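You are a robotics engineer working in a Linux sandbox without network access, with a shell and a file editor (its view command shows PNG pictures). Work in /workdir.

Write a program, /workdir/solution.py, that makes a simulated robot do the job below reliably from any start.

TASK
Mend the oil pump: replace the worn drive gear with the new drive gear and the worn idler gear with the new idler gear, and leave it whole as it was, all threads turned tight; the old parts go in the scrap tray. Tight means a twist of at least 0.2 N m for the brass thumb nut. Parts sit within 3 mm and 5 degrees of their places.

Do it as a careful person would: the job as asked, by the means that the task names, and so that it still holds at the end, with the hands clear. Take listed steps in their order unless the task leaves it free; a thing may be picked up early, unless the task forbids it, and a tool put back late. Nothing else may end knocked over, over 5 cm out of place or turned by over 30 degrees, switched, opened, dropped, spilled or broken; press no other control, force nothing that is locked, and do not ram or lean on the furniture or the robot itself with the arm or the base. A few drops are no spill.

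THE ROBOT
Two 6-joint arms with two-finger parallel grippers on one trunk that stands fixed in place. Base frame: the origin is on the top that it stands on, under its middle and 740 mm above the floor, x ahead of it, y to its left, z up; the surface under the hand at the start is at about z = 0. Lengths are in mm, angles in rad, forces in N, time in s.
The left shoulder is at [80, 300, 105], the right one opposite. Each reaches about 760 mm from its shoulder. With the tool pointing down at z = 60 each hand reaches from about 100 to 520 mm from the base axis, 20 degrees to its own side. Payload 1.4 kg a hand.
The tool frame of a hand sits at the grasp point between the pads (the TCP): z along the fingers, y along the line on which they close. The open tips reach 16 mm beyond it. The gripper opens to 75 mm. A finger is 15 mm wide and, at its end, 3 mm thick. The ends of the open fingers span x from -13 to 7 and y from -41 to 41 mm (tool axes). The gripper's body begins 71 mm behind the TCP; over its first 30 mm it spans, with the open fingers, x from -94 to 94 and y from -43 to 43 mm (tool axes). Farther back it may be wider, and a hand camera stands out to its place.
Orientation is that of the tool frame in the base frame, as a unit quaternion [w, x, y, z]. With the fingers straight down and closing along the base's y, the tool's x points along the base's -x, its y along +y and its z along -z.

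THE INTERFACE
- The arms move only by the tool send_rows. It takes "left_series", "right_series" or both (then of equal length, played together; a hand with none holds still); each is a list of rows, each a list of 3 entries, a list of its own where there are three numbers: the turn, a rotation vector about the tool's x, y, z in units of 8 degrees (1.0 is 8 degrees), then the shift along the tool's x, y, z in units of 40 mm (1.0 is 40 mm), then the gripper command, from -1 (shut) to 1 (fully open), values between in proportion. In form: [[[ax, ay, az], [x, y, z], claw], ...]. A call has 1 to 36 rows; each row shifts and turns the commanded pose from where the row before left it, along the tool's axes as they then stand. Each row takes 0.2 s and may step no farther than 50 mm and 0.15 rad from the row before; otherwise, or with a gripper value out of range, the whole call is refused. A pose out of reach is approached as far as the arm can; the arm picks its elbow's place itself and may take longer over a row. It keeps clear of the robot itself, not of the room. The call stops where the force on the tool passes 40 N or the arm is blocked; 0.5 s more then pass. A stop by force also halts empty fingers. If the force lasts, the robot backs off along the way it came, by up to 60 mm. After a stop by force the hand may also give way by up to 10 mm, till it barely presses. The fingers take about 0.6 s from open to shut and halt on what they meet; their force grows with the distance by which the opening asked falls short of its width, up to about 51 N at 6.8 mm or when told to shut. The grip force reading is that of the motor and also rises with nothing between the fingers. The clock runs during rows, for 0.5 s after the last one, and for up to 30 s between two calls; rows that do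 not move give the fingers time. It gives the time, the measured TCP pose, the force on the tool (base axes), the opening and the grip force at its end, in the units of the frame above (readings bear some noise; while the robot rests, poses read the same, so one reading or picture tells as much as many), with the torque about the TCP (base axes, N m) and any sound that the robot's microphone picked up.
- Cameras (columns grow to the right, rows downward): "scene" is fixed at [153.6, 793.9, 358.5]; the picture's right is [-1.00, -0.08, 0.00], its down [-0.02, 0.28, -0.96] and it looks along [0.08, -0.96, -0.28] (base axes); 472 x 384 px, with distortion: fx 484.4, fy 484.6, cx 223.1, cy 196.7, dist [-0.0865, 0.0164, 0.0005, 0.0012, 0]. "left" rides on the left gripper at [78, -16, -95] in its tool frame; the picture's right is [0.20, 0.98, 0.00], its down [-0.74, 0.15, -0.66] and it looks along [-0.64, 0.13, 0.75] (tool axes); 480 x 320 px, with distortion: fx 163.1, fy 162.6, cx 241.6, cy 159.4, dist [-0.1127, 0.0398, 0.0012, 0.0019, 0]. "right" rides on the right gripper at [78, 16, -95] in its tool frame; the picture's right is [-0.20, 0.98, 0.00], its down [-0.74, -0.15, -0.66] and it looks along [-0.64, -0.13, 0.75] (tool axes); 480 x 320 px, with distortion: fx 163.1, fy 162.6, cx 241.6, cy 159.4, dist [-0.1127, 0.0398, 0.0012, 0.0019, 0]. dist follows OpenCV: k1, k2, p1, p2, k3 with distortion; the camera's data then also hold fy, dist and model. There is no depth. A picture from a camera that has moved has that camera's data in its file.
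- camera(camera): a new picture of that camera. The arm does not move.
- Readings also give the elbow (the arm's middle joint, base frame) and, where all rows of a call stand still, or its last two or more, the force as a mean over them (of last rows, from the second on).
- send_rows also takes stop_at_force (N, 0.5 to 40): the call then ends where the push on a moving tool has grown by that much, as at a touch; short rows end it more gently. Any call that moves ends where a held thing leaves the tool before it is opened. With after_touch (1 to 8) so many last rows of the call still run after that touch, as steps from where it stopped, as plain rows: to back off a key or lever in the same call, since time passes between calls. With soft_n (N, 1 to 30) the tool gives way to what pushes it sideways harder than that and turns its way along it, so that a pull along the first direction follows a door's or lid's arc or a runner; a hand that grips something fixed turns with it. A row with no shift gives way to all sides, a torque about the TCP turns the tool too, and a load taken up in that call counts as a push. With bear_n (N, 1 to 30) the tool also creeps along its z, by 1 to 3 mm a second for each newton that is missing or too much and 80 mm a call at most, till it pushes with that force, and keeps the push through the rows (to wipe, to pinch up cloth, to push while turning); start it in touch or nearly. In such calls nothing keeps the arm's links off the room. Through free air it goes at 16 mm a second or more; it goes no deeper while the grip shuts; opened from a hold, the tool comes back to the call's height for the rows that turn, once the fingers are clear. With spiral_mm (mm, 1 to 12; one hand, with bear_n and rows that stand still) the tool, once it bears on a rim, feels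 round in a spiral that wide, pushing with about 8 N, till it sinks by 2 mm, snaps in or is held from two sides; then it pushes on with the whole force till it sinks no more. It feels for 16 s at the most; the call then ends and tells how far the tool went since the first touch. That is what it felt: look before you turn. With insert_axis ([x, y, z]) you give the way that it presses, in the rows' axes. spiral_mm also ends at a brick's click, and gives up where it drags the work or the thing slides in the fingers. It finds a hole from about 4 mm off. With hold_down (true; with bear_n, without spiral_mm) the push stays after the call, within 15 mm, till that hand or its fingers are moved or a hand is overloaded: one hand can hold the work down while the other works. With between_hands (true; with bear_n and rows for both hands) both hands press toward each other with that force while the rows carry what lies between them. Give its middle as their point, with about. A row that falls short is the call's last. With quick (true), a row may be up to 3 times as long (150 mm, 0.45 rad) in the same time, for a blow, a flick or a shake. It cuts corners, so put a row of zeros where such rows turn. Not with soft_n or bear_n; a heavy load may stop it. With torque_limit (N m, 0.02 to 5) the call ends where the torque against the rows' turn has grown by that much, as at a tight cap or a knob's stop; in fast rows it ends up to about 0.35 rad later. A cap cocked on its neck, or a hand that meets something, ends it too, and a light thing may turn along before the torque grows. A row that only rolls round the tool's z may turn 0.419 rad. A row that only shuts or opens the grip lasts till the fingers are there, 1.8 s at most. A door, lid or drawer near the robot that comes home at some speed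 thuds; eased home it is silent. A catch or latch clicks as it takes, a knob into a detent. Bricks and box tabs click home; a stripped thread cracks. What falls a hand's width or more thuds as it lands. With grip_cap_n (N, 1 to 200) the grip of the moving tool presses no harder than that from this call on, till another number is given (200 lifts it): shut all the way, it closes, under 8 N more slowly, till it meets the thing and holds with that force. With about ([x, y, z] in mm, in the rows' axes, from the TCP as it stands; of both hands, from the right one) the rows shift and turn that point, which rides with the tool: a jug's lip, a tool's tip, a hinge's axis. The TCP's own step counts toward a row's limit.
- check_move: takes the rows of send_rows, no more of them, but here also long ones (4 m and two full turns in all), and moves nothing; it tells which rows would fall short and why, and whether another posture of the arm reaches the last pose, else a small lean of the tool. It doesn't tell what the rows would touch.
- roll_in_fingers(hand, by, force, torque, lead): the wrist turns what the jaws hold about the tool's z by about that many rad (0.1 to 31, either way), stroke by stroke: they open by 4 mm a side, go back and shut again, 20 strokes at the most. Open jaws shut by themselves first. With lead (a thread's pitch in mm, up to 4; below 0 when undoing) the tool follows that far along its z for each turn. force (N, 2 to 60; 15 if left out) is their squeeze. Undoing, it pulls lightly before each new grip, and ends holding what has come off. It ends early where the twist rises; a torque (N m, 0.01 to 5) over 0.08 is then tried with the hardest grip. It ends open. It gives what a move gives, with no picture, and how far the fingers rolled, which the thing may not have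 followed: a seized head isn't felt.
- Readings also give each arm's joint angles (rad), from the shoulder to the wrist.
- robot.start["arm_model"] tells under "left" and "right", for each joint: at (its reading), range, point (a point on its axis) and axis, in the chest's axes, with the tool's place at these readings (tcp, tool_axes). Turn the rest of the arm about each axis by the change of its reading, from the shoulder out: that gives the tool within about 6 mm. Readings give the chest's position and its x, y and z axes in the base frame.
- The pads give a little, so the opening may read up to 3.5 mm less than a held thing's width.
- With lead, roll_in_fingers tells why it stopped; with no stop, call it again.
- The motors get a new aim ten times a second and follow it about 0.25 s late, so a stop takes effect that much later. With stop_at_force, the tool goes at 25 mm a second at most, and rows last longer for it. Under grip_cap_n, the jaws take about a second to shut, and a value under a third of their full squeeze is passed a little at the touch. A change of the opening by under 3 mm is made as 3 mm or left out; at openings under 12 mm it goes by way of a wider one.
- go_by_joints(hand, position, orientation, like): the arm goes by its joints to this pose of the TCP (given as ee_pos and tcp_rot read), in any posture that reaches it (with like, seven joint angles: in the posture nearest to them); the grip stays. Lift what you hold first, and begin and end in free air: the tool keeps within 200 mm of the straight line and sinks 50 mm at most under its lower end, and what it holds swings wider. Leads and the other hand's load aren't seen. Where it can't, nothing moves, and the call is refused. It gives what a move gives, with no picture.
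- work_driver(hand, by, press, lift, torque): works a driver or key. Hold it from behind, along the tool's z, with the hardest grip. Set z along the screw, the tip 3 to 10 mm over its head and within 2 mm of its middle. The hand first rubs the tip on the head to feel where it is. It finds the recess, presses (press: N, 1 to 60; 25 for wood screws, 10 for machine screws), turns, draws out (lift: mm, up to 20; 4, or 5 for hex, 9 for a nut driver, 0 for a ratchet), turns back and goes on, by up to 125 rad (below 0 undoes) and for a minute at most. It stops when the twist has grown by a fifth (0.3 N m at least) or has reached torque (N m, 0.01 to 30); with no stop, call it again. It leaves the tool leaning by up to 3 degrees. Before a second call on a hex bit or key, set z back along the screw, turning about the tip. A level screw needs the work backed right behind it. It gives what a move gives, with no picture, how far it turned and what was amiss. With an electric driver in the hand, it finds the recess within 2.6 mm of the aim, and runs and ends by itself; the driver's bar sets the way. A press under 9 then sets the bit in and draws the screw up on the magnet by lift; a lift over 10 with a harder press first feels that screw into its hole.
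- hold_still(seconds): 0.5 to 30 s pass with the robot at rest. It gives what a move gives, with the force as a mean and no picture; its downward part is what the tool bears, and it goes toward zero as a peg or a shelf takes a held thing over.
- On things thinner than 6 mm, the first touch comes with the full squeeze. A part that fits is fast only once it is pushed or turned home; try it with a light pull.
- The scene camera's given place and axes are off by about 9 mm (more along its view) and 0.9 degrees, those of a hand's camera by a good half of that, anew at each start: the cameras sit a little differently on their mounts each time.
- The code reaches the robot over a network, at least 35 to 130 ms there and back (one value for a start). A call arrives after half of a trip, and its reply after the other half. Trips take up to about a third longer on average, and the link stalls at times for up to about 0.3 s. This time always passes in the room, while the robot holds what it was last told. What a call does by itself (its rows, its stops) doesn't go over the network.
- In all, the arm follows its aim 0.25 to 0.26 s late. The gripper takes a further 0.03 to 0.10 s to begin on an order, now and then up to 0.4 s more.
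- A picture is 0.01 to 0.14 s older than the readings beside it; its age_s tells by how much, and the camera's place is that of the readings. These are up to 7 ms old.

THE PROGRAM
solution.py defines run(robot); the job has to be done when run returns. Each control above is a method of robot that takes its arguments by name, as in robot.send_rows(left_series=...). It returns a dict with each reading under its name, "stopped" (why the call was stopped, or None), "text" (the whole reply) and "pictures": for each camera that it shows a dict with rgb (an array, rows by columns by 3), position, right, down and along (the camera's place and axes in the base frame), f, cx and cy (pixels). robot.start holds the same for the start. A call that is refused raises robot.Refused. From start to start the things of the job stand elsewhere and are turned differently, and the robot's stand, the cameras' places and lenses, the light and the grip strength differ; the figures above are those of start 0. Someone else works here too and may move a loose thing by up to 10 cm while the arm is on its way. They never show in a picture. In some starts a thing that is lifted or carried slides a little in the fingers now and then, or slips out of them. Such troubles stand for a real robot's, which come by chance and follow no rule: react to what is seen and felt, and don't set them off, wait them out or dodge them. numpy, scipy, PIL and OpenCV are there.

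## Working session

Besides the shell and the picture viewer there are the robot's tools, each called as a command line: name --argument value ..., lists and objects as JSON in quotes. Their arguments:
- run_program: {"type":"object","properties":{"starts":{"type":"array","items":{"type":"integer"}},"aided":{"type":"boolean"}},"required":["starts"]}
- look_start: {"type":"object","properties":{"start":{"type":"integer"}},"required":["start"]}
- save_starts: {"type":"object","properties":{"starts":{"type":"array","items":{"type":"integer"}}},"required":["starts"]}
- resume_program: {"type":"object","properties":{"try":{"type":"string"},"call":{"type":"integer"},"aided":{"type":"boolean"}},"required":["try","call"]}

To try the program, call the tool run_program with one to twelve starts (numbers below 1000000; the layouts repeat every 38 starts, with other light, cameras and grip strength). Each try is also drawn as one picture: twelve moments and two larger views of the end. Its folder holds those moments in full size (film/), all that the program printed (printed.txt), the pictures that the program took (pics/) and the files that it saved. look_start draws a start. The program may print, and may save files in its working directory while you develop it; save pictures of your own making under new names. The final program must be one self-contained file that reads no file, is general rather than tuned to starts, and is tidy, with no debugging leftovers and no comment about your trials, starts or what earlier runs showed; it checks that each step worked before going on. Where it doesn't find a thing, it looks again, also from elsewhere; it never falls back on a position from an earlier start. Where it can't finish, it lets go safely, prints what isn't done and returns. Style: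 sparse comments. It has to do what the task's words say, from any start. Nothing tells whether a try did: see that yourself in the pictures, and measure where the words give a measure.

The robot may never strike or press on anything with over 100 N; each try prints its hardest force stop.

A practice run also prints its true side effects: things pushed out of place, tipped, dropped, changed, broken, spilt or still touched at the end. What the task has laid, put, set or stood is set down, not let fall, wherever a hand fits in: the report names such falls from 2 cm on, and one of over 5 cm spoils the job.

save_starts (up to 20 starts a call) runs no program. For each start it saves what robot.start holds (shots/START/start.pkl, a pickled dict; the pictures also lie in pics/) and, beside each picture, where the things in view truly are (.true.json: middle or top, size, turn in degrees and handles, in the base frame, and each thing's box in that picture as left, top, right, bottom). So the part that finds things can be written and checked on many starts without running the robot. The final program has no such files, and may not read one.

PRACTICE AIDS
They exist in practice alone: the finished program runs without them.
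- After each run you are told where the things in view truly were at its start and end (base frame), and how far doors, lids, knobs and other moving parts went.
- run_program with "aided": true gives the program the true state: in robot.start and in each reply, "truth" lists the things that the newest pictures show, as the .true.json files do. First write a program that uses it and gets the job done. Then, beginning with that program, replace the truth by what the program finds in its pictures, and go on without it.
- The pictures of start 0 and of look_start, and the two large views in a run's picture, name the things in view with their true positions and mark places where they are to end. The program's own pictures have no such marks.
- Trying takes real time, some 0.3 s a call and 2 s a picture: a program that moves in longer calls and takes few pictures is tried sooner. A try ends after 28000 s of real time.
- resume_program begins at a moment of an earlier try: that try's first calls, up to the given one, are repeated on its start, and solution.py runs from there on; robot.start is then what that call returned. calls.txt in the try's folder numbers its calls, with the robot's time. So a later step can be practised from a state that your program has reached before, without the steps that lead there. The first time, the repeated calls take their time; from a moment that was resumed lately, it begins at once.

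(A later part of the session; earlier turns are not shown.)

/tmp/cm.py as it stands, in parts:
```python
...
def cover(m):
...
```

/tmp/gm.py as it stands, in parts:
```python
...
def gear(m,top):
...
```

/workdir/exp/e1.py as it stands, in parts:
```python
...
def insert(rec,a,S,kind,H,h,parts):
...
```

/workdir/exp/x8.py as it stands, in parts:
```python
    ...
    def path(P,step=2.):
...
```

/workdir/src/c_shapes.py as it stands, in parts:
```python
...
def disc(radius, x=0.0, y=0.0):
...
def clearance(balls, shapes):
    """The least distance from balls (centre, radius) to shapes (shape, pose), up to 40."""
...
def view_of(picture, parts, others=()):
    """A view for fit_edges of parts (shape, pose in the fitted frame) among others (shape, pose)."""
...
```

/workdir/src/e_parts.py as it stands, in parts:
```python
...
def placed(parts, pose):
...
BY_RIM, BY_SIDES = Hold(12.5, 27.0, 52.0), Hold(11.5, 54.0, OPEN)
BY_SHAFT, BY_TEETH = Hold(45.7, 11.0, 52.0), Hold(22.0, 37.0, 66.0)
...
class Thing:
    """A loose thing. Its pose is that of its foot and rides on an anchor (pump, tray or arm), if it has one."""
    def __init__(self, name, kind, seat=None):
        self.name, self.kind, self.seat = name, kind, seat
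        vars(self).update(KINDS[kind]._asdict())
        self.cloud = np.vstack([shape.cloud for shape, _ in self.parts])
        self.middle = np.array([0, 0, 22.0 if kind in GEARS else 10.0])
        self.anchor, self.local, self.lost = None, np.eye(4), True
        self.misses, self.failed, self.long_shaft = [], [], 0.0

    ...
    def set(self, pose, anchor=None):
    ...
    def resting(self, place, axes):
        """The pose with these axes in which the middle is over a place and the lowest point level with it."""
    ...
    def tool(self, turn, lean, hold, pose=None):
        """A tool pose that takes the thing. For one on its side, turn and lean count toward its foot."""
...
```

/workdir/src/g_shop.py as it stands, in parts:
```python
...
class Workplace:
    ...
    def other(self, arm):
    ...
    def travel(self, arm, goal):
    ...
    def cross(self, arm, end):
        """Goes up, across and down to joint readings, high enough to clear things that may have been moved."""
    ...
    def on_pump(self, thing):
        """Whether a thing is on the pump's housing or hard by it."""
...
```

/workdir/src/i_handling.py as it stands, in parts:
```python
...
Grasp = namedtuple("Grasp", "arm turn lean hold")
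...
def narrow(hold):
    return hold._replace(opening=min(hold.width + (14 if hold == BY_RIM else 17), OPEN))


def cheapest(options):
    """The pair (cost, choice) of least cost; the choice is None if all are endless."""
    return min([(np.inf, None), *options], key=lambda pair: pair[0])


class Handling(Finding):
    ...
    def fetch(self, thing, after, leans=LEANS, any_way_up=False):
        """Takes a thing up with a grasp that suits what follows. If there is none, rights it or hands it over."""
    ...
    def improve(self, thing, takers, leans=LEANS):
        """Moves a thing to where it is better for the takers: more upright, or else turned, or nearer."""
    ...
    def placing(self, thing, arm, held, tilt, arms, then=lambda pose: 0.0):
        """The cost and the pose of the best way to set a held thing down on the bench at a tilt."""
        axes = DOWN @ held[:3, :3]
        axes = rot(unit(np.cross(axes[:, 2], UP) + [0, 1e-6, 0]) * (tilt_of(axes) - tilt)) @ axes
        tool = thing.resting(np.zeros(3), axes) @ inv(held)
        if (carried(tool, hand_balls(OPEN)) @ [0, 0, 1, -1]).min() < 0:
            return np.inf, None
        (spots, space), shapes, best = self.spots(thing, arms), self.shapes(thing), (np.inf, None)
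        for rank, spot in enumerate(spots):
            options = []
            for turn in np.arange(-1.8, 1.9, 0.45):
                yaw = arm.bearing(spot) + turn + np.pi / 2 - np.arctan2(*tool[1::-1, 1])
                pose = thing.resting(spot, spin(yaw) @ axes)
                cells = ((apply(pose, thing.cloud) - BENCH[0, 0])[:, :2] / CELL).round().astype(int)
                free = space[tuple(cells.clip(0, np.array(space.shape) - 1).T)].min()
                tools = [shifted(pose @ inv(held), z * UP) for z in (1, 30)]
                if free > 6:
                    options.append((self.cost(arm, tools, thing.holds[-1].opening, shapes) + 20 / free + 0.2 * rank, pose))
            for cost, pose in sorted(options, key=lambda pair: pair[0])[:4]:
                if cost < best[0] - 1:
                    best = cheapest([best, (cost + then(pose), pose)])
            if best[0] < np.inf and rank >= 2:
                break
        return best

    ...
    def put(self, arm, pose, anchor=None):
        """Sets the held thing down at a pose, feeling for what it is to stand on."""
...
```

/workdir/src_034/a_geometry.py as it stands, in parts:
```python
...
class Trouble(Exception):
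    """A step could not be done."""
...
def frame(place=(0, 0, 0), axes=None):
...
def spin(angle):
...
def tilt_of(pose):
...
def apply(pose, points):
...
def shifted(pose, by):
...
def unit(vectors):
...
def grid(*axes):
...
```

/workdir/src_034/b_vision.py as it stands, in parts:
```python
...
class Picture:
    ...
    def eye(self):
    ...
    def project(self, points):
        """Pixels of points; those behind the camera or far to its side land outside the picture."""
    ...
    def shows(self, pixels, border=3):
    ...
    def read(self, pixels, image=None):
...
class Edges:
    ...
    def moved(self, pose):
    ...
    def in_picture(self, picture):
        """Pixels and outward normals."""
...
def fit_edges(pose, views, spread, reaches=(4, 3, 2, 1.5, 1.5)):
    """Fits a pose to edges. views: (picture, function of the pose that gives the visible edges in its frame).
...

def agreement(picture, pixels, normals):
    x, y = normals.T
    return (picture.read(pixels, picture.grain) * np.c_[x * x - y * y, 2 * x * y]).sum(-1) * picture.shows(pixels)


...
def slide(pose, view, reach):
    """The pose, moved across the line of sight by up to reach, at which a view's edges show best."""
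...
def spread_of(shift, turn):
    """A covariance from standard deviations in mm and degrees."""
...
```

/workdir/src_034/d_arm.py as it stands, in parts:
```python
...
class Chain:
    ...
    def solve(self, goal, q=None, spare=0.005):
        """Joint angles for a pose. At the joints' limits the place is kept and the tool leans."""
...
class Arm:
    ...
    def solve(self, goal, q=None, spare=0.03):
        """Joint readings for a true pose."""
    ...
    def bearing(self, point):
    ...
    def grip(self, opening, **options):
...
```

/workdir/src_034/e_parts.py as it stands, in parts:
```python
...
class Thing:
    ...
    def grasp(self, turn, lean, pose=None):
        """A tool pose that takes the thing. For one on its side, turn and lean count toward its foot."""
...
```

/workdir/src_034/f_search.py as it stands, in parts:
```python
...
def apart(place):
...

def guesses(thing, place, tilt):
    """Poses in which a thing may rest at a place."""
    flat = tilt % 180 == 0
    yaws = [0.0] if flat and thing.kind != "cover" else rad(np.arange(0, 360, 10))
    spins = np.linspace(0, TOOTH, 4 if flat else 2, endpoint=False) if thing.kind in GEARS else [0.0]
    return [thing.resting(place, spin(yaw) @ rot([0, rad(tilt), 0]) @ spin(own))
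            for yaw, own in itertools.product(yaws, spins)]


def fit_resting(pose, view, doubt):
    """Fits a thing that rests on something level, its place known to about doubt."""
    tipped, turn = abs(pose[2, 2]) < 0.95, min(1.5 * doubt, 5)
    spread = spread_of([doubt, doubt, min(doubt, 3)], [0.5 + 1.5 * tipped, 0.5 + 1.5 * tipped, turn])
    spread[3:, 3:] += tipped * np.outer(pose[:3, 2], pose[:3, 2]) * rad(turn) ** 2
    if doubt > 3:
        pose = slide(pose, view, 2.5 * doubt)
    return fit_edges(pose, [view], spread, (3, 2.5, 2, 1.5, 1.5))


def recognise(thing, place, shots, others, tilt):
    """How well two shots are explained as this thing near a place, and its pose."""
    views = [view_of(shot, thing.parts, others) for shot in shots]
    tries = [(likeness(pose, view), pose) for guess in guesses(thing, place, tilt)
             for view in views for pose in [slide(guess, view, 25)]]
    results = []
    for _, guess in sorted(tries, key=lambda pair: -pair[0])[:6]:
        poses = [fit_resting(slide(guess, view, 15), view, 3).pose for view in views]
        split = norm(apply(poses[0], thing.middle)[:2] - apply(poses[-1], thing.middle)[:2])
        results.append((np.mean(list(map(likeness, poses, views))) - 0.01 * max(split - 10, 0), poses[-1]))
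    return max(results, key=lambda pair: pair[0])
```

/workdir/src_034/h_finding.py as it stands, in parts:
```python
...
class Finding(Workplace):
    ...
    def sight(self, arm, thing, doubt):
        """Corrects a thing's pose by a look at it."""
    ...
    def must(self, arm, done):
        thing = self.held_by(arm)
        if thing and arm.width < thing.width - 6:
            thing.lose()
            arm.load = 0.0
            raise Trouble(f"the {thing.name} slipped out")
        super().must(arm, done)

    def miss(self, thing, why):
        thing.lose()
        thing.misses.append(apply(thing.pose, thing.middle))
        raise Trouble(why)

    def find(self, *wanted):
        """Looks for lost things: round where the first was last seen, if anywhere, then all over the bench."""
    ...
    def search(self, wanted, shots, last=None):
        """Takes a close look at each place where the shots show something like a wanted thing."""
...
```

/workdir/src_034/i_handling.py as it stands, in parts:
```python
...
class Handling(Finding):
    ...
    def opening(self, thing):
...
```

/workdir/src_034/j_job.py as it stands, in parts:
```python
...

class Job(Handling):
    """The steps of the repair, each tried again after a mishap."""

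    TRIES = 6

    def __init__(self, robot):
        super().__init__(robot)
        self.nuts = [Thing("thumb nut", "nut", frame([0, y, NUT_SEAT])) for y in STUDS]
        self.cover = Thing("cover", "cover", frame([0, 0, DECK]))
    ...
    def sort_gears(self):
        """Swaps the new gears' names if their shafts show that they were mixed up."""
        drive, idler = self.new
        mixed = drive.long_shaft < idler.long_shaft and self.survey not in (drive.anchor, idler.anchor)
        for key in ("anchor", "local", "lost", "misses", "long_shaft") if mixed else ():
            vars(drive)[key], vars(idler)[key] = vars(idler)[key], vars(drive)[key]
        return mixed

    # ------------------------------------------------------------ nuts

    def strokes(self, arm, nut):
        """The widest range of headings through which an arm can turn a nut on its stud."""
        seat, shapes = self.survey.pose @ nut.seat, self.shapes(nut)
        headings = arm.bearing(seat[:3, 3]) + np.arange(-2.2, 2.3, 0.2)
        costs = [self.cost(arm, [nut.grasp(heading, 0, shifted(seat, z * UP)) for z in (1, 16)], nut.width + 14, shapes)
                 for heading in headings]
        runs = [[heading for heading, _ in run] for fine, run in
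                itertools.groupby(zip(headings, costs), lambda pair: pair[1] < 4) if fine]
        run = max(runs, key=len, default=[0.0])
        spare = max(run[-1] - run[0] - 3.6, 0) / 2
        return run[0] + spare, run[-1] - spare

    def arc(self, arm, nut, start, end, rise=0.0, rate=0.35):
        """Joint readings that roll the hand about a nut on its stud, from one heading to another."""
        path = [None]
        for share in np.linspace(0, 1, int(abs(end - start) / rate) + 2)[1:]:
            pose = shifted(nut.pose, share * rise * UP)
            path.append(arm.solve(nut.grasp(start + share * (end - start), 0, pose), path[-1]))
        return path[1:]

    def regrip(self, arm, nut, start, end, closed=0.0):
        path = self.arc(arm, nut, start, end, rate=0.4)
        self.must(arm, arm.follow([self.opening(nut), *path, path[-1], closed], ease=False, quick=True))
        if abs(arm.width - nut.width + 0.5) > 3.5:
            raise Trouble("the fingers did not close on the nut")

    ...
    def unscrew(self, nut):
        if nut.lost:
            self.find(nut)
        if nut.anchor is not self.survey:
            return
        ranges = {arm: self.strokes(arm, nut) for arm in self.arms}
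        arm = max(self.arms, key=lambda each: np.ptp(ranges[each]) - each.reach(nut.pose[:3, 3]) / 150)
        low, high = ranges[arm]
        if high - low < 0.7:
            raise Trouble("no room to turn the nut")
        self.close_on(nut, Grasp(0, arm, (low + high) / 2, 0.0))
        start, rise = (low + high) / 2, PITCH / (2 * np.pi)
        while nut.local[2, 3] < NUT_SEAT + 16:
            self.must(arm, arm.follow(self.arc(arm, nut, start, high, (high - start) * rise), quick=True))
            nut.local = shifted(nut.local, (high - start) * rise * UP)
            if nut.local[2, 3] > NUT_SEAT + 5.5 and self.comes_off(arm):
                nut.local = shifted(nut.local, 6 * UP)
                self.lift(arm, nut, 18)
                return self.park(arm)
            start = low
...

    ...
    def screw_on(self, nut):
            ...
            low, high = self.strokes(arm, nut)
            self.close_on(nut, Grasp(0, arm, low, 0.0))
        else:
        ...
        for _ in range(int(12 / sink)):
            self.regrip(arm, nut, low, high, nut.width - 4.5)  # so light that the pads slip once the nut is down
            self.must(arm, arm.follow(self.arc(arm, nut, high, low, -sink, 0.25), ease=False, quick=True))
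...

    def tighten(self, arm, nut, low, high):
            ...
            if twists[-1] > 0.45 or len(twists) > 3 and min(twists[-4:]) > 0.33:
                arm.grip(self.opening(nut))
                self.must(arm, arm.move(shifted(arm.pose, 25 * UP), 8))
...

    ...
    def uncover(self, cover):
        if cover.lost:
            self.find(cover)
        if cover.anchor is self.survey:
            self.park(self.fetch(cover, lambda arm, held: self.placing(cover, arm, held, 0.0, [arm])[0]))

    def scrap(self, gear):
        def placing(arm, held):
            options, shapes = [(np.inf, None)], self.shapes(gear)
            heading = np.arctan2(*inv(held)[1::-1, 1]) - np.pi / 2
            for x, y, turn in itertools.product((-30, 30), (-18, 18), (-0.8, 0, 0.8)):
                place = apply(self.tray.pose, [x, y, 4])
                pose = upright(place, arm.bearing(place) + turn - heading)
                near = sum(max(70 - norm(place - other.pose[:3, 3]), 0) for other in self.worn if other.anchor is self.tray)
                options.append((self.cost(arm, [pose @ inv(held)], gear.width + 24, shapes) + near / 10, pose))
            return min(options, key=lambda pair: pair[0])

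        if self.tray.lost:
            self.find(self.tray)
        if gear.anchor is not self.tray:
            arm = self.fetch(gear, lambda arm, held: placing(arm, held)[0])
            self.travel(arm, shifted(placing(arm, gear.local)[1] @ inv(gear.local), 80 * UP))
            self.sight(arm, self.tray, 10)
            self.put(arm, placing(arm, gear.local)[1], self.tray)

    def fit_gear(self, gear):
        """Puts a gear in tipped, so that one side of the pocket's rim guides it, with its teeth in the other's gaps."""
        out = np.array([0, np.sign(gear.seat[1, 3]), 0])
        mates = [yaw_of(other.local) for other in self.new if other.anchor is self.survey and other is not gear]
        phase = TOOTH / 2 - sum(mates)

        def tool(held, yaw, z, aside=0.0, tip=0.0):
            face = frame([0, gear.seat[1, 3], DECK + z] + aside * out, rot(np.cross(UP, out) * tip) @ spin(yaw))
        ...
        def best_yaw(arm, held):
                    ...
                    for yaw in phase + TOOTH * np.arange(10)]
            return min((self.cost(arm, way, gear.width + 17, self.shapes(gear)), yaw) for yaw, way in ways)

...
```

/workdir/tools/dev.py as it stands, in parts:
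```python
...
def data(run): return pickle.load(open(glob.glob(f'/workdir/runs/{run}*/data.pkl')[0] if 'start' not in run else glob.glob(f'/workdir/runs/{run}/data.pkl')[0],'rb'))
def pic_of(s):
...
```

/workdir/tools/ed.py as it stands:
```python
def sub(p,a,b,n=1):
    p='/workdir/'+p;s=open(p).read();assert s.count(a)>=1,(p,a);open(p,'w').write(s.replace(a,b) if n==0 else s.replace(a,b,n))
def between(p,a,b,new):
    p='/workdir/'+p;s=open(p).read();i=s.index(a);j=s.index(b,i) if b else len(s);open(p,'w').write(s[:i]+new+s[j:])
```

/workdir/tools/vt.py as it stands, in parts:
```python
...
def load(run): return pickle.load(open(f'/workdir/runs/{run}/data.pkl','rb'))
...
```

```bash
cd /workdir && python3 - <<'E'
import sys;sys.path.insert(0,'tools')
from ed import *
p='src/i_handling.py'
sub(p,"min(hold.width + (14 if hold == BY_RIM else 17), OPEN)","hold.width + 16")
p='src/j_job.py'
sub(p,'''        costs = [self.cost(arm, [nut.grasp(heading, 0, shifted(seat, z * UP)) for z in (1, 16)], nut.width + 14, shapes)
                 for heading in headings]''','''        costs = [self.cost(arm, [nut.tool(heading, 0, TURNING, shifted(seat, z * UP)) for z in (1, 16)],
                           TURNING.opening, shapes) for heading in headings]''')
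sub(p,"nut.grasp(start + share * (end - start), 0, pose)","nut.tool(start + share * (end - start), 0, TURNING, pose)")
sub(p,"[self.opening(nut), *path","[TURNING.opening, *path")
sub(p,"abs(arm.width - nut.width + 0.5)","abs(arm.width - TURNING.width + 0.5)")
sub(p,"Grasp(0, arm, (low + high) / 2, 0.0)","Grasp(arm, (low + high) / 2, 0.0, TURNING)")
sub(p,"Grasp(0, arm, low, 0.0)","Grasp(arm, low, 0.0, TURNING)")
sub(p,"nut.width - 4.5)","TURNING.width - 4.5)")
sub(p,"arm.grip(self.opening(nut))","arm.grip(TURNING.opening)")
sub(p,"gear.width + 17","narrow(BY_SHAFT).opening")
sub(p,'''class Job(Handling):''','''TURNING = BY_RIM._replace(opening=41.0)


class Job(Handling):''')
sub(p,'''        if nut.lost:
            self.find(nut)
        if nut.anchor is not self.survey:
            return
        ranges''','''        if self.cleared(nut):
            return
        ranges''')
sub(p,'''        if cover.lost:
            self.find(cover)
        if cover.anchor is self.survey:
''','''        if not self.cleared(cover):
''')
sub(p,'''    # ------------------------------------------------------------ nuts
''','''    def cleared(self, thing):
        """Whether a thing is out of the pump. If it has come to lie on the pump, it is first moved away."""
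        for _ in range(4):
            if thing.lost:
                self.find(thing)
            if thing.anchor is self.survey or not self.on_pump(thing):
                return thing.anchor is not self.survey
            self.improve(thing, self.arms)
        raise Trouble(f"cannot get the {thing.name} off the pump")

    # ------------------------------------------------------------ nuts
''')
between(p,"    def scrap(self, gear):","    def fit_gear",'''    def scrap(self, gear):
        def placing(arm, held):
            options, shapes = [], self.shapes(gear)
            axes = turned_to(held, 0.0 if tilt_of(DOWN @ held[:3, :3]) < 0.5 else np.pi / 2)
            heading = np.arctan2(*(axes @ held[:3, :3].T)[1::-1, 1]) - np.pi / 2
            for x, y, turn in itertools.product((-30, 30), (-18, 18), (-0.8, 0, 0.8)):
                place = apply(self.tray.pose, [x, y, 4])
                pose = gear.resting(place, spin(arm.bearing(place) + turn - heading) @ axes)
                room = clearance(np.c_[apply(pose, gear.cloud), 0 * gear.cloud[:, 0]],
                                 [shape for other in self.worn if other.anchor is self.tray for shape in other.shapes])
                wall = (np.abs(apply(inv(self.tray.pose) @ pose, gear.cloud)[:, :2]) - (62, 52)).max()
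                cost = self.cost(arm, [pose @ inv(held)], 54 if axes[2, 2] < 0.9 else 35, shapes)
                options.append((cost + (40 - room) / 5 + max(wall, 0), pose))
            return cheapest(options)

        if self.tray.lost:
            self.find(self.tray)
        if gear.lost:
            self.find(gear)
        if gear.anchor is not self.tray:
            arm = self.fetch(gear, lambda arm, held: placing(arm, held)[0], any_way_up=True)
            self.travel(arm, shifted(placing(arm, gear.local)[1] @ inv(gear.local), 80 * UP))
            self.sight(arm, self.tray, 10)
            self.put(arm, placing(arm, gear.local)[1], self.tray)

''')
p='src/i_handling.py'
sub(p,'''        axes = DOWN @ held[:3, :3]
        axes = rot(unit(np.cross(axes[:, 2], UP) + [0, 1e-6, 0]) * (tilt_of(axes) - tilt)) @ axes
''','''        axes = turned_to(held, tilt)
''')
sub(p,'''def cheapest(''','''def turned_to(held, tilt):
    """The axes of a held thing once the tool leans from straight down just so far that the thing has this tilt."""
    axes = DOWN @ held[:3, :3]
    return rot(unit(np.cross(axes[:, 2], UP) + [0, 1e-6, 0]) * (tilt_of(axes) - tilt)) @ axes


def cheapest(''')
sub('src/h_finding.py','thing.width - 6','thing.hold.width - 6')
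sub('src/h_finding.py','apply(thing.pose, thing.middle))','thing.place)')
sub('src/e_parts.py','''        self.misses, self.failed''','''        self.hold = self.origin = None
        self.misses, self.failed''')
E
cat > tools/cases.py <<'E'
"""Collects recognise calls from logs: (run, shot indices, name, place, truth)."""
import sys;sys.path.insert(0,'/workdir/tools')
from dev import *
import re
out=[]
for run in sys.argv[1:]:
    d=data(run);S=d['shots'];T={}
    tr={}
    cur={}
    for n,name,k,r in d['log']:
        if r.get('truth'): cur=[t for t in r['truth'] if 'centre' in t]
        tr[n]=cur
    seen=set()
    for l in open(f'/workdir/runs/{run}/log.txt'):
        m=re.search(r'recognise #(\d+) (.*?) \d+ \[(.*?)\]',l)
        if not m: continue
        i=int(m[1]);place=np.array(m[3].split(),float)
        if i in seen: continue
        seen.add(i)
        ts=tr[S[i]['n']]
        near=[t for t in ts if norm(np.array(t['centre'][:2])-place[:2])<45 and ('gear' in t['name'] or 'nut' in t['name'] or 'cover' in t['name'])]
        out.append(dict(run=run,i=i,name=m[2],place=place,shots=[S[i-1],S[i]],truth=near))
print(len(out))
pickle.dump(out,open('/workdir/view/cases.pkl','wb'))
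for c in out:
    if c['truth']: print(c['run'],c['i'],c['name'],c['place'],[(t['name'],t['centre'],t['tilt']) for t in c['truth']])
E
python3 tools/cases.py 033_start3 033_start4 033_start12 033_start27 034_start3 034_start12 034_start4 | cut -c1-170
```

```text
227
033_start3 20 new drive gear [316. 332.   0.] [('new drive gear', [296.0, 327.0, 34.0], 0)]
033_start3 22 new idler gear [56. 88.  0.] [('new idler gear', [44.0, 84.0, 25.0], 0)]
033_start3 61 new drive gear [324.  84.   0.] [('new drive gear', [315.0, 79.0, 17.0], 110)]
033_start3 63 new drive gear [316.  48.   0.] [('new drive gear', [315.0, 79.0, 17.0], 110)]
033_start3 85 new drive gear [312.  68.   0.] [('new drive gear', [315.0, 79.0, 17.0], 110)]
033_start3 87 new drive gear [320. 104.   0.] [('new drive gear', [315.0, 79.0, 17.0], 110)]
033_start3 100 new drive gear [324.  84.   0.] [('new drive gear', [315.0, 79.0, 17.0], 110)]
033_start3 104 new drive gear [316.  48.   0.] [('new drive gear', [315.0, 79.0, 17.0], 110)]
033_start3 124 new drive gear [304.  88.   0.] [('new drive gear', [315.0, 79.0, 17.0], 110)]
033_start3 126 new drive gear [336.  68.   0.] [('new drive gear', [315.0, 79.0, 17.0], 110)]
033_start3 139 new drive gear [312.  68.   0.] [('new drive gear', [315.0, 79.0, 17.0], 110)]
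033_start3 141 new drive gear [340.  96.   0.] [('new drive gear', [315.0, 79.0, 17.0], 110)]
033_start3 163 new drive gear [320. 104.   0.] [('new drive gear', [315.0, 79.0, 17.0], 110)]
033_start3 167 new drive gear [332.  64.   0.] [('new drive gear', [315.0, 79.0, 17.0], 110)]
033_start3 182 new drive gear [304.  88.   0.] [('new drive gear', [315.0, 79.0, 17.0], 110)]
033_start3 204 new drive gear [324.  84.   0.] [('new drive gear', [315.0, 79.0, 17.0], 110)]
033_start3 235 new drive gear [312.  68.   0.] [('new drive gear', [315.0, 79.0, 17.0], 110)]
033_start3 239 new drive gear [340.  96.   0.] [('new drive gear', [315.0, 79.0, 17.0], 110)]
033_start3 272 new drive gear [320. 104.   0.] [('new drive gear', [315.0, 79.0, 17.0], 110)]
033_start4 24 new drive gear [440.  -8.   0.] [('new drive gear', [445.0, -9.0, 34.0], 0)]
033_start4 26 new idler gear [448. 196.   0.] [('new idler gear', [435.0, 191.0, 25.0], 0)]
033_start4 67 new drive gear [348. -16.   0.] [('new drive gear', [328.0, -20.0, 17.0], 110)]
033_start4 69 new drive gear [312. -16.   0.] [('new drive gear', [328.0, -20.0, 17.0], 110)]
033_start4 95 new drive gear [348. -36.   0.] [('new drive gear', [328.0, -20.0, 17.0], 110)]
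033_start4 97 new drive gear [336.   0.   0.] [('new drive gear', [328.0, -20.0, 17.0], 110)]
033_start4 108 new drive gear [328. -28.   0.] [('new drive gear', [328.0, -20.0, 17.0], 110)]
033_start4 114 new drive gear [188.  48.   0.] [('pump cover', [151.0, 64.0, 9.0], 0)]
033_start4 140 new drive gear [316.   4.   0.] [('new drive gear', [328.0, -20.0, 17.0], 110)]
033_start4 142 new drive gear [344. -56.   8.] [('new drive gear', [328.0, -20.0, 17.0], 110)]
033_start4 149 new drive gear [348. -16.   0.] [('new drive gear', [328.0, -20.0, 17.0], 110)]
033_start4 153 new drive gear [192.  68.   0.] [('pump cover', [151.0, 64.0, 9.0], 0)]
033_start4 159 new drive gear [452. 232.   0.] [('new idler gear', [435.0, 191.0, 25.0], 0)]
033_start4 181 new drive gear [296.  -4.   0.] [('new drive gear', [328.0, -20.0, 17.0], 110)]
033_start4 198 new drive gear [336.   0.   0.] [('new drive gear', [328.0, -20.0, 17.0], 110)]
033_start4 243 thumb nut [288. -96.   8.] [('brass thumb nut', [282.0, -84.0, 16.0], 180)]
033_start4 245 thumb nut [ 288. -192.    8.] [('new idler gear', [320.0, -166.0, 60.0], 0)]
033_start4 247 thumb nut [304. -64.   8.] [('brass thumb nut', [282.0, -84.0, 16.0], 180)]
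033_start4 263 thumb nut [288. -76.   8.] [('brass thumb nut', [282.0, -84.0, 16.0], 180)]
033_start4 273 thumb nut [ 284. -100.    8.] [('brass thumb nut', [282.0, -84.0, 16.0], 180)]
033_start4 275 thumb nut [300. -64.   8.] [('brass thumb nut', [282.0, -84.0, 16.0], 180)]
033_start4 291 thumb nut [304. -84.   8.] [('brass thumb nut', [282.0, -84.0, 16.0], 180)]
033_start4 300 thumb nut [284. -76.   8.] [('brass thumb nut', [282.0, -84.0, 16.0], 180)]
033_start4 302 thumb nut [ 284. -120.    8.] [('new drive gear', [320.0, -134.0, 69.0], 0), ('brass thumb nut', [282.0, -84.0, 16.0], 180)]
033_start4 318 thumb nut [304. -84.   8.] [('brass thumb nut', [282.0, -84.0, 16.0], 180)]
033_start4 320 thumb nut [268. -88.   0.] [('brass thumb nut', [282.0, -84.0, 16.0], 180)]
033_start4 329 thumb nut [ 284. -172.    8.] [('new idler gear', [320.0, -166.0, 60.0], 0), ('pump cover', [320.0, -150.0, 79.0], 0)]
033_start4 331 thumb nut [ 284. -100.    8.] [('brass thumb nut', [282.0, -84.0, 16.0], 180)]
033_start4 335 thumb nut [300. -64.   8.] [('brass thumb nut', [282.0, -84.0, 16.0], 180)]
033_start4 353 thumb nut [284. -76.   8.] [('brass thumb nut', [282.0, -84.0, 16.0], 180)]
033_start4 362 thumb nut [ 288. -192.    8.] [('new idler gear', [320.0, -166.0, 60.0], 0)]
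033_start4 364 thumb nut [284. -76.   8.] [('brass thumb nut', [282.0, -84.0, 16.0], 180)]
033_start12 20 new drive gear [108. -72.   0.] [('new idler gear', [112.0, -80.0, 25.0], 0)]
033_start12 22 new drive gear [128.  40.   0.] [('new drive gear', [125.0, 30.0, 19.0], 90)]
033_start12 60 new drive gear [136.   4.   0.] [('new drive gear', [129.0, 31.0, 19.0], 90)]
033_start12 62 new drive gear [144.  44.   0.] [('new drive gear', [129.0, 31.0, 19.0], 90)]
033_start12 71 new drive gear [144.  44.   0.] [('new drive gear', [129.0, 31.0, 19.0], 90)]
033_start27 20 new drive gear [ 92. 120.   0.] [('new idler gear', [86.0, 122.0, 25.0], 0)]
033_start27 26 new drive gear [308. -28.   0.] [('new drive gear', [296.0, -45.0, 18.0], 90)]
034_start3 20 new drive gear [316. 332.   0.] [('new drive gear', [296.0, 327.0, 34.0], 0)]
034_start3 42 new idler gear [120.  48.   0.] [('new idler gear', [126.0, 49.0, 19.0], 90)]
034_start3 96 new idler gear [124.  48.   0.] [('new idler gear', [130.0, 45.0, 19.0], 90)]
034_start3 98 new idler gear [128.  48.   0.] [('new idler gear', [130.0, 45.0, 19.0], 90)]
034_start3 127 cover [ 272. -436.    0.] [('pump cover', [265.0, -402.0, 9.0], 0)]
034_start12 20 new drive gear [116. -76.   0.] [('new idler gear', [112.0, -80.0, 25.0], 0)]
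034_start12 22 new drive gear [116.  48.   0.] [('new drive gear', [125.0, 30.0, 19.0], 90)]
034_start12 24 new drive gear [128.  12.   0.] [('new drive gear', [125.0, 30.0, 19.0], 90)]
034_start12 62 new drive gear [120.  48.   0.] [('new drive gear', [123.0, 31.0, 18.0], 90)]
034_start12 64 new drive gear [  32. -104.    0.] [('new idler gear', [25.0, -113.0, 22.0], 39)]
034_start12 70 new drive gear [   4. -100.    0.] [('new idler gear', [25.0, -113.0, 22.0], 39)]
034_start4 22 new drive gear [428. 208.   0.] [('new idler gear', [435.0, 191.0, 25.0], 0)]
034_start4 26 new drive gear [420.   8.   0.] [('new drive gear', [416.0, 17.0, 19.0], 90)]
034_start4 68 worn idler gear [ 188. -308.    4.] [('worn drive gear', [219.0, -327.0, 38.0], 0)]
034_start4 72 worn idler gear [ 276. -208.    8.] [('worn idler gear', [302.0, -189.0, 88.0], 93)]
034_start4 172 worn idler gear [ 188. -308.    4.] [('worn drive gear', [219.0, -327.0, 38.0], 0)]
034_start4 209 worn idler gear [ 184. -304.    4.] [('worn drive gear', [219.0, -327.0, 38.0], 0)]
034_start4 223 worn idler gear [ 224. -344.    4.] [('worn drive gear', [219.0, -327.0, 38.0], 0)]
```

```bash
cd /workdir && python3 - <<'E'
import sys;sys.path.insert(0,'tools')
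from ed import *
p='src/f_search.py'
between(p,'def guesses(','def fit_resting','')
between(p,'def recognise(',None,'''def attitudes(thing, tilts):
    """Axes that a thing may have at these tilts, some degrees apart."""
    spins = {"nut": [0.0], "cover": rad(np.arange(0, 360, 12))}.get(thing.kind, np.arange(3) * TOOTH / 3)
    for tilt in rad(tilts):
        count = max(round((16 if thing.kind == "cover" else 26) * np.sin(tilt)), 1)
        for yaw, own in itertools.product(np.arange(count) * 2 * np.pi / count, spins):
            yield spin(yaw) @ rot([0, tilt, 0]) @ spin(own)


def heat(picture, edges, span):
    """The likeness of edges for each shift by up to span pixels, spread a little to allow for the camera's error."""
    if len(edges) < 10:
        return np.zeros((1, 1), np.float32)
    pixels, normals = edges.in_picture(picture)
    corner = pixels.round().min(0)
    columns, rows = (pixels.round() - corner).astype(int).T
    pattern = np.zeros((rows.max() + 1, columns.max() + 1, 2), np.float32)
    pattern[rows, columns] = doubled(normals) / max(len(edges), 40)
    patch = cv2.warpAffine(picture.grain, np.c_[np.eye(2), span - corner], np.add(pattern.shape[1::-1], 2 * span))
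    result = cv2.matchTemplate(patch, pattern, cv2.TM_CCORR)
    for loss in (0.0, 0.01, 0.01, 0.02, 0.02, 0.02, 0.02, 0.02):
        result = np.maximum(result, cv2.dilate(result, None) - loss)
    return result


def fit_in_all(pose, views):
    """Fits one attitude to several views, each of which may show the place a little differently. A pose for each."""
    poses = [slide(pose, view, 8) for view in views]
    for turn, reaches in ((6, (3, 2.5)), (4, (2.5, 2)), (2, (2, 1.5)), (0.1, (1.5,))):
        spread = spread_of(2.5, turn)
        fits = [fit_edges(pose, [view], spread, reaches) for pose, view in zip(poses, views)]
        weights = [inv(inv(fit.information + inv(spread))[3:, 3:]) for fit in fits]
        mean = np.linalg.solve(sum(weights), sum(w @ gap(poses[0], fit.pose)[3:] for w, fit in zip(weights, fits)))
        poses = [frame(fit.pose[:3, 3], rot(mean) @ poses[0][:3, :3]) for fit in fits]
    return poses


def recognise(thing, place, shots, others, tilts):
    """How well shots are explained as this thing resting near a place, and its pose in each of them."""
    parts, depth = placed(thing.parts, frame(-thing.middle)), 28 if place[2] > 20 else 4
    offsets = grid(np.arange(-26, 27, 2), np.arange(-26, 27, 2), np.arange(-depth, depth + 1, 4)).reshape(-1, 3)
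    shifts = [shot.project(place + 15 * UP + offsets) - shot.project(place + 15 * UP) for shot in shots]
    tries = []
    for axes in attitudes(thing, tilts):
        pose = thing.resting(place, axes) @ frame(thing.middle)
        score = sum(shot.read(shift + 45, heat(shot, view_of(shot, parts)[1](pose).moved(pose), 45))
                    for shot, shift in zip(shots, shifts))
        tries.append((score.max(), shifted(pose, offsets[score.argmax()])))
    views, results = [view_of(shot, parts, others) for shot in shots], []
    for _, guess in sorted(tries, key=lambda pair: -pair[0])[:8]:
        poses = fit_in_all(guess, views)
        split = norm(np.ptp([pose[:2, 3] for pose in poses], axis=0))
        results.append((np.mean(list(map(likeness, poses, views))) - 0.01 * max(split - 12, 0), poses))
    like, poses = max(results, key=lambda pair: pair[0])
    return like, [pose @ frame(-thing.middle) for pose in poses]


def shaft_signs(pose, shot, others):
    """How much a shot speaks for each gear's shaft (rows), as it is or overturned (columns), through teeth at a pose."""
    others, signs = others + placed(GEARS["drive"][:1], pose), np.zeros((2, 2))
    for (i, parts), (j, at) in itertools.product(enumerate(GEARS.values()), enumerate((pose, pose @ OVERTURN))):
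        edges = view_of(shot, parts[1:], others)[1](at).moved(at)
        if len(edges):
            signs[i, j] = (agreement(shot, *edges.in_picture(shot)) - 0.25).sum() / 100
    return signs
''')
p='src/b_vision.py'
sub(p,'''def agreement(picture, pixels, normals):
    x, y = normals.T
    return (picture.read(pixels, picture.grain) * np.c_[x * x - y * y, 2 * x * y]).sum(-1) * picture.shows(pixels)
''','''def doubled(normals):
    x, y = normals.T
    return np.c_[x * x - y * y, 2 * x * y]


def agreement(picture, pixels, normals):
    return (picture.read(pixels, picture.grain) * doubled(normals)).sum(-1) * picture.shows(pixels)
''')
E
cat > tools/rec.py <<'E'
import sys;sys.path.insert(0,'/workdir/tools')
from dev import *
import time
C=pickle.load(open('/workdir/view/cases.pkl','rb'))
def P(pose): return np.r_[pose[:3,3],np.degrees(tilt_of(pose)),np.degrees(np.arctan2(pose[1,2],pose[0,2]))].round(0)
def kind(n): return 'nut' if 'nut' in n else 'cover' if 'cover' in n else 'drive' if 'drive' in n else 'idler'
def ctx(s,name):
    o=list(POLE)+placed(PUMP,s['pump'])
    for n,k,pose,lost,anc in s['things']:
        if not lost: o+=placed(KINDS[k].parts,pose)
    return o
def trial(c,place=None,k=None,tilts=None):
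    k=k or kind(c['name']);th=Thing(c['name'],k);shots=[pic_of(s) for s in c['shots']];o=ctx(c['shots'][-1],c['name'])
    t=time.time()
    like,poses=recognise(th,c['place'] if place is None else place,shots,o,tilts if tilts is not None else np.arange(0,181,15))
    sg=sum(shaft_signs(p,s,o) for p,s in zip(poses,shots)).ravel() if k in GEARS else ''
    print(c['run'],c['i'],k,f'{like:.2f}',P(poses[-1]),apply(poses[-1],th.middle).round(0),sg,f'{time.time()-t:.1f}s',[(t['name'][:9],t['centre'],t['tilt']) for t in c['truth']][:1],flush=True)
    return like,poses
if __name__=='__main__':
    pick={('033_start3',61),('033_start3',85),('033_start4',67),('033_start4',108),('033_start4',243),('033_start4',263),('033_start12',22),('033_start27',26),('034_start3',42),('034_start3',96),('034_start12',62),('034_start12',64),('034_start12',70),('034_start4',26),('034_start4',22),('033_start3',20)}
    for c in C:
        if (c['run'],c['i']) in pick:
            trial(c)
            if 'gear' in c['name']: trial(c,k='idler',tilts=np.arange(0,91,15))
E
python3 tools/rec.py
```

```text
033_start3 20 drive 0.38 [ 311.  321.   -3.    1. -125.] [311. 321.  19.] [ 0.27 -0.13  0.03 -0.08] 8.0s [('new drive', [296.0, 327.0, 34.0], 0)]
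033_start3 20 idler 0.32 [ 311.  321.   -1.    1. -107.] [311. 320.  21.] [ 0.26 -0.11  0.05 -0.08] 4.8s [('new drive', [296.0, 327.0, 34.0], 0)]
033_start3 61 drive 0.43 [327. 103.  29. 111. -99.] [324.  83.  21.] [ 0.31 -0.28  0.02 -0.11] 7.6s [('new drive', [315.0, 79.0, 17.0], 110)]
033_start3 61 idler 0.36 [321.  63.  12.  70.  81.] [324.  83.  19.] [-0.32  0.26 -0.13 -0.03] 4.4s [('new drive', [315.0, 79.0, 17.0], 110)]
033_start3 85 drive 0.46 [326. 104.  27. 111. -98.] [323.  84.  19.] [ 0.45 -0.25  0.09 -0.09] 8.1s [('new drive', [315.0, 79.0, 17.0], 110)]
033_start3 85 idler 0.36 [320.  63.  12.  70.  80.] [324.  84.  19.] [-0.2   0.48 -0.02  0.09] 4.8s [('new drive', [315.0, 79.0, 17.0], 110)]
033_start4 67 drive 0.44 [ 360.  -10.   35.  114. -172.] [340. -13.  26.] [ 0.33 -0.2   0.03 -0.13] 7.6s [('new drive', [328.0, -20.0, 17.0], 110)]
033_start4 67 idler 0.29 [324. -17.  17.  62.  12.] [343. -14.  27.] [-0.24  0.08 -0.18 -0.1 ] 4.5s [('new drive', [328.0, -20.0, 17.0], 110)]
033_start4 108 drive 0.43 [ 360.  -11.   34.  112. -174.] [339. -13.  25.] [ 0.29 -0.34 -0.01 -0.25] 7.8s [('new drive', [328.0, -20.0, 17.0], 110)]
033_start4 108 idler 0.33 [319. -15.  17.  69.   4.] [339. -14.  25.] [-0.33  0.3  -0.2  -0.01] 4.2s [('new drive', [328.0, -20.0, 17.0], 110)]
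033_start4 243 nut 0.72 [285. -79.  25. 179.  40.] [285. -79.  15.]  1.7s [('brass thu', [282.0, -84.0, 16.0], 180)]
033_start4 263 nut 0.72 [284. -78.  25. 179. -32.] [284. -78.  15.]  1.6s [('brass thu', [282.0, -84.0, 16.0], 180)]
033_start12 22 drive 0.46 [121.  65.  22.  92. -82.] [124.  43.  22.] [ 0.44 -0.37 -0.06 -0.34] 7.3s [('new drive', [125.0, 30.0, 19.0], 90)]
033_start12 22 idler 0.38 [121.  65.  22.  91. -82.] [124.  43.  22.] [ 0.44 -0.39 -0.06 -0.33] 4.3s [('new drive', [125.0, 30.0, 19.0], 90)]
033_start27 26 drive 0.43 [304. -12.  16.  91. -95.] [302. -34.  15.] [ 0.33 -0.48 -0.19 -0.26] 8.2s [('new drive', [296.0, -45.0, 18.0], 90)]
033_start27 26 idler 0.34 [304. -13.  16.  89. -97.] [301. -35.  17.] [ 0.26 -0.45 -0.14 -0.25] 4.8s [('new drive', [296.0, -45.0, 18.0], 90)]
034_start3 42 idler 0.45 [151.  35.  14.  89. 157.] [131.  44.  15.] [-0.09 -0.39  0.18 -0.11] 7.5s [('new idler', [126.0, 49.0, 19.0], 90)]
034_start3 42 idler 0.45 [151.  35.  14.  89. 157.] [131.  44.  15.] [-0.09 -0.39  0.18 -0.11] 4.2s [('new idler', [126.0, 49.0, 19.0], 90)]
034_start3 96 idler 0.37 [157.  32.  19.  90. 153.] [138.  42.  19.] [-0.07 -0.44  0.18 -0.09] 7.2s [('new idler', [130.0, 45.0, 19.0], 90)]
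034_start3 96 idler 0.37 [157.  32.  19.  90. 153.] [138.  42.  19.] [-0.07 -0.44  0.18 -0.09] 4.5s [('new idler', [130.0, 45.0, 19.0], 90)]
034_start12 62 drive 0.39 [118.  62.  21.  90. -79.] [122.  41.  21.] [ 0.32 -0.36  0.01 -0.13] 6.9s [('new drive', [123.0, 31.0, 18.0], 90)]
034_start12 62 idler 0.33 [124.  18.  20.  91. 101.] [120.  39.  19.] [-0.33  0.31 -0.08 -0.  ] 4.1s [('new drive', [123.0, 31.0, 18.0], 90)]
034_start12 64 drive 0.28 [  20. -123.    2.   37.   51.] [  28. -113.   19.] [-0.23 -0.36  0.04 -0.2 ] 7.0s [('new idler', [25.0, -113.0, 22.0], 39)]
034_start12 64 idler 0.35 [  20. -126.    4.   40.   52.] [  29. -114.   21.] [-0.25 -0.35  0.08 -0.18] 4.3s [('new idler', [25.0, -113.0, 22.0], 39)]
034_start12 70 drive 0.47 [  19. -124.    4.   40.   52.] [  28. -113.   21.] [-0.13 -0.45 -0.05 -0.18] 7.0s [('new idler', [25.0, -113.0, 22.0], 39)]
034_start12 70 idler 0.49 [  19. -124.    4.   40.   51.] [  28. -113.   21.] [-0.14 -0.47 -0.04 -0.19] 3.9s [('new idler', [25.0, -113.0, 22.0], 39)]
034_start4 22 drive 0.41 [ 432.  199.    0.    1. -111.] [432. 199.  22.] [-0.1  -0.05  0.16 -0.02] 7.5s [('new idler', [435.0, 191.0, 25.0], 0)]
034_start4 22 idler 0.47 [432. 200.  -1.   2. -38.] [432. 199.  21.] [-0.09 -0.07  0.22 -0.01] 4.3s [('new idler', [435.0, 191.0, 25.0], 0)]
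034_start4 26 drive 0.49 [416.  66.  24.  92. -88.] [417.  44.  23.] [ 0.55 -0.29  0.07 -0.14] 7.5s [('new drive', [416.0, 17.0, 19.0], 90)]
034_start4 26 idler 0.31 [415.  65.  23.  85. -89.] [416.  43.  25.] [ 0.22 -0.38 -0.11 -0.23] 4.5s [('new drive', [416.0, 17.0, 19.0], 90)]
```

```bash
cd /workdir && cat > tools/rec2.py <<'E'
from rec import *
cv2.setNumThreads(1)
half=int(sys.argv[1])
F=[c for c in C if not c['truth']]
seen=[];G=[]
for c in F:
    if not any(o['run']==c['run'] and o['name']==c['name'] and norm(o['place']-c['place'])<25 for o in G): G.append(c)
def tints(c,poses,k):
    out=[]
    pts=np.c_[disc(9)[::4],np.full(12,22 if k in GEARS else 12)]
    for s,p in zip(c['shots'],poses):
        s=pic_of(s);out.append(np.median(s.read(s.project(apply(p,pts))),0)-np.median(s.maps,(0,1)))
    return np.array(out).round(2).ravel()
import io,contextlib
for c in G[half::2]:
    with contextlib.redirect_stdout(io.StringIO()) as f: like,poses=trial(c)
    if like>0.25: print(f.getvalue().strip()[:75],tints(c,poses,kind(c['name'])),flush=True)
print(len(G[half::2]))
E
cd tools && (OMP_NUM_THREADS=1 python3 rec2.py 0 > /tmp/a0 2>&1 & OMP_NUM_THREADS=1 python3 rec2.py 1 > /tmp/a1 2>&1; wait); cat /tmp/a0 /tmp/a1
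```

```text
033_start3 65 drive 0.28 [ 263.  154.   22.  101. -178.] [242. 153.  18.] [ [-0.48  0.11 -0.65 -0.45  0.14 -0.65]
033_start3 102 drive 0.27 [ 274.  -82.   63.  142. -101.] [271. -95.  45.]  [-0.41  1.19  0.3  -0.08 -0.1  -0.03]
033_start3 128 drive 0.25 [233.  41.  47. 116.  90.] [233.  61.  37.] [-0.2 [-0.13  1.25  0.3   0.14 -0.01  0.  ]
033_start3 244 drive 0.26 [411. -45.  17.  50.  -1.] [428. -45.  31.] [ 0.2 [-0.43  0.94  0.28 -0.42  0.57  0.19]
033_start4 20 drive 0.30 [ 382. -184.   30.  106. -179.] [ 361. -184.   24. [-0.31 -0.1  -0.02  0.    0.97  0.25]
033_start4 75 drive 0.40 [ 360.   -9.   39.  116. -173.] [340. -12.  29.] [ [-0.28 -0.12 -0.04 -0.29 -0.1  -0.03]
033_start4 101 drive 0.27 [ 373. -167.   54.  137. -102.] [ 370. -181.   38 [-0.16 -0.09 -0.03 -0.24  1.12  0.27]
033_start4 112 drive 0.26 [ 309.  -97.   39.  103. -100.] [ 306. -118.   34 [-0.44  0.07  0.02 -0.48  0.08  0.02]
033_start4 118 drive 0.26 [357.  75.  10.  64. -88.] [358.  55.  20.] [-0.2 [-0.6   0.12 -0.68 -0.52  0.16 -0.66]
033_start4 155 drive 0.27 [324.  46.  44. 123.  87.] [325.  65.  32.] [ 0.1 [-0.53  0.15 -0.66 -0.41  0.12 -0.62]
033_start4 175 drive 0.26 [ 536. -219.   18.   91.   96.] [ 534. -197.   18 [-0.1  -0.01  0.   -0.2   0.06  0.01]
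033_start4 271 nut 0.48 [ 285. -186.   31.  104.  175.] [ 276. -186.   28.] [ 0.04  0.11  0.03  0.05  0.01 -0.  ]
033_start4 351 nut 0.35 [ 323. -242.    9.   43.   99.] [ 322. -235.   17.] [0.14 0.96 0.23 0.04 1.24 0.28]
033_start27 24 drive 0.25 [ 237.  281.   40.  113. -180.] [217. 281.  32.]  [-0.21  0.04  0.03  0.21  0.01  0.  ]
034_start4 20 drive 0.27 [ 383. -180.   29.  104. -178.] [ 361. -181.   24. [-0.33 -0.09 -0.02  0.03  1.    0.25]
034_start4 64 idler 0.26 [341.  33.  26. 113.  93.] [341.  54.  17.] [-0.29 [-0.47  0.16 -0.63 -0.49  0.14 -0.72]
35
033_start3 71 drive 0.28 [273. -59.  43. 123. -95.] [271. -77.  31.] [-0.04 [-0.25  0.2   0.06 -0.31  1.23  0.3 ]
033_start3 95 drive 0.29 [236. -40.  32. 110.   1.] [257. -40.  25.] [ 0.03 [-0.26  1.12  0.26 -0.09  0.84  0.24]
033_start3 215 drive 0.25 [ 422. -125.   12.   76.  101.] [ 418. -104.   17 [-0.01  0.    0.01 -0.3   0.05  0.02]
033_start4 77 drive 0.25 [ 345.  121.   13.   75. -100.] [341. 100.  19.] [ [-0.4   0.13 -0.6  -0.45  0.16 -0.72]
033_start4 110 drive 0.26 [ 314. -204.   15.   45.   26.] [ 328. -197.   30 [-0.42  0.13  0.04 -0.47  0.15  0.05]
033_start4 249 nut 0.40 [ 281. -218.   10.   75.  -86.] [ 282. -228.   13.] [-0.12  0.92  0.24 -0.29  0.82  0.24]
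033_start4 277 nut 0.55 [ 360. -230.   14.  178.   94.] [ 360. -230.    4.] [-0.21  1.01  0.25 -0.01  0.9   0.22]
034_start3 28 idler 0.31 [ -56. -472.   11.   69.  -97.] [ -58. -493.   19. [ 0.62 -0.05 -0.02  0.69 -0.04 -0.01]
034_start3 102 idler 0.29 [298. -95.   3.  55.  89.] [298. -77.  16.] [-0.2 [ 0.22 -0.11 -0.03 -0.02 -0.11 -0.03]
034_start4 24 drive 0.25 [ 341. -144.   16.  103.    2.] [ 363. -144.   11. [-0.12  0.76  0.23 -0.24  1.13  0.27]
034_start4 136 idler 0.31 [ 164. -296.   18.   93.    8.] [ 186. -294.   17 [-0.49  0.65  1.03 -0.53  0.77  1.2 ]
35
```

```bash
cd /workdir && python3 - <<'E'
import sys;sys.path.insert(0,'tools')
from dev import *
def st(run,idx,name):
    S=data(run)['shots']
    for i in idx:
        s=S[i];p=pic_of(s)
        for n,k,pose,lost,anc in s['things']:
            if name in n and not lost:
                pts=apply(pose,np.c_[disc(9)[::4],np.full(12,22 if k in GEARS else 12)]);px=p.project(pts)
                if p.shows(px).all(): print(run,i,n,anc,(np.median(p.read(px),0)-np.median(p.maps,(0,1))).round(2))
st('034_start4',(51,52,53,57,68,105),'worn');st('034_start12',(43,44,46,47,48),'worn dr');st('031_start15',(45,46,47,48),'worn dr');st('033_start25',(45,46,47,48,49),'worn dr');st('033_start8',(45,46,47,48,49),'worn dr')
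st('033_start8',range(52,70),'new')
E
```

```text
034_start4 51 worn drive gear Arm [-0.91  0.45  0.33]
034_start4 51 worn idler gear Survey [-0.67  0.41  0.3 ]
034_start4 52 worn drive gear Arm [-0.86  0.47  0.32]
034_start4 53 worn drive gear Arm [-0.84  0.48  0.38]
034_start4 57 worn idler gear Arm [-0.95  0.47  0.33]
034_start4 68 worn drive gear Thing [-1.05  0.57  0.63]
034_start4 105 worn drive gear Thing [-0.7   0.55  0.45]
034_start12 43 worn drive gear Survey [-0.66  0.44  0.31]
034_start12 44 worn drive gear Survey [-0.75  0.46  0.32]
034_start12 46 worn drive gear Arm [-0.78  0.45  0.3 ]
034_start12 47 worn drive gear Arm [-0.68  0.43  0.32]
034_start12 48 worn drive gear Arm [-0.79  0.41  0.34]
031_start15 45 worn drive gear Survey [-0.7   0.47  0.31]
031_start15 46 worn drive gear Survey [-0.72  0.45  0.32]
031_start15 47 worn drive gear Survey [-0.88  0.51  0.34]
031_start15 48 worn drive gear Arm [-0.81  0.46  0.3 ]
033_start25 45 worn drive gear Arm [-0.89  0.43  0.32]
033_start25 46 worn drive gear Arm [-0.93  0.46  0.35]
033_start8 45 worn drive gear Survey [-0.73  0.47  0.34]
033_start8 46 worn drive gear Arm [-0.61  0.42  0.3 ]
033_start8 47 worn drive gear Arm [-0.74  0.4   0.29]
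033_start8 48 worn drive gear Arm [-0.73  0.44  0.34]
033_start8 52 new drive gear NoneType [-0.4  -0.15 -0.03]
033_start8 52 new idler gear NoneType [ 0.27 -0.08 -0.01]
033_start8 55 new drive gear NoneType [-0.41 -0.1  -0.09]
033_start8 55 new idler gear NoneType [-0.38 -0.09 -0.03]
033_start8 56 new drive gear NoneType [-0.41 -0.11 -0.09]
033_start8 57 new drive gear NoneType [-0.41 -0.09 -0.08]
033_start8 58 new drive gear Arm [-0.63 -0.09 -0.04]
033_start8 58 new idler gear NoneType [-0.39 -0.08 -0.02]
033_start8 59 new drive gear Arm [-0.45 -0.05 -0.02]
033_start8 59 new idler gear NoneType [-0.41 -0.06 -0.  ]
033_start8 60 new drive gear Arm [-0.43 -0.07 -0.03]
033_start8 60 new idler gear NoneType [-0.65 -0.05 -0.02]
033_start8 61 new drive gear Arm [-0.46 -0.05 -0.02]
033_start8 61 new idler gear NoneType [-0.63 -0.03 -0.02]
033_start8 62 new drive gear Arm [-0.49 -0.1  -0.03]
033_start8 62 new idler gear NoneType [-0.69 -0.03 -0.01]
033_start8 63 new idler gear NoneType [-0.38  0.    0.01]
033_start8 64 new idler gear NoneType [-0.39 -0.06 -0.  ]
033_start8 65 new idler gear NoneType [-0.42 -0.06  0.  ]
033_start8 66 new idler gear Arm [-0.47 -0.06 -0.01]
033_start8 67 new drive gear Survey [-0.1  -0.08 -0.01]
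033_start8 67 new idler gear Arm [-0.38 -0.09 -0.02]
033_start8 68 new drive gear Survey [-0.06 -0.09 -0.01]
033_start8 68 new idler gear Arm [-0.47 -0.1  -0.02]
033_start8 69 new drive gear Survey [ 0.05 -0.08 -0.01]
033_start8 69 new idler gear Arm [-0.39 -0.1  -0.02]
```

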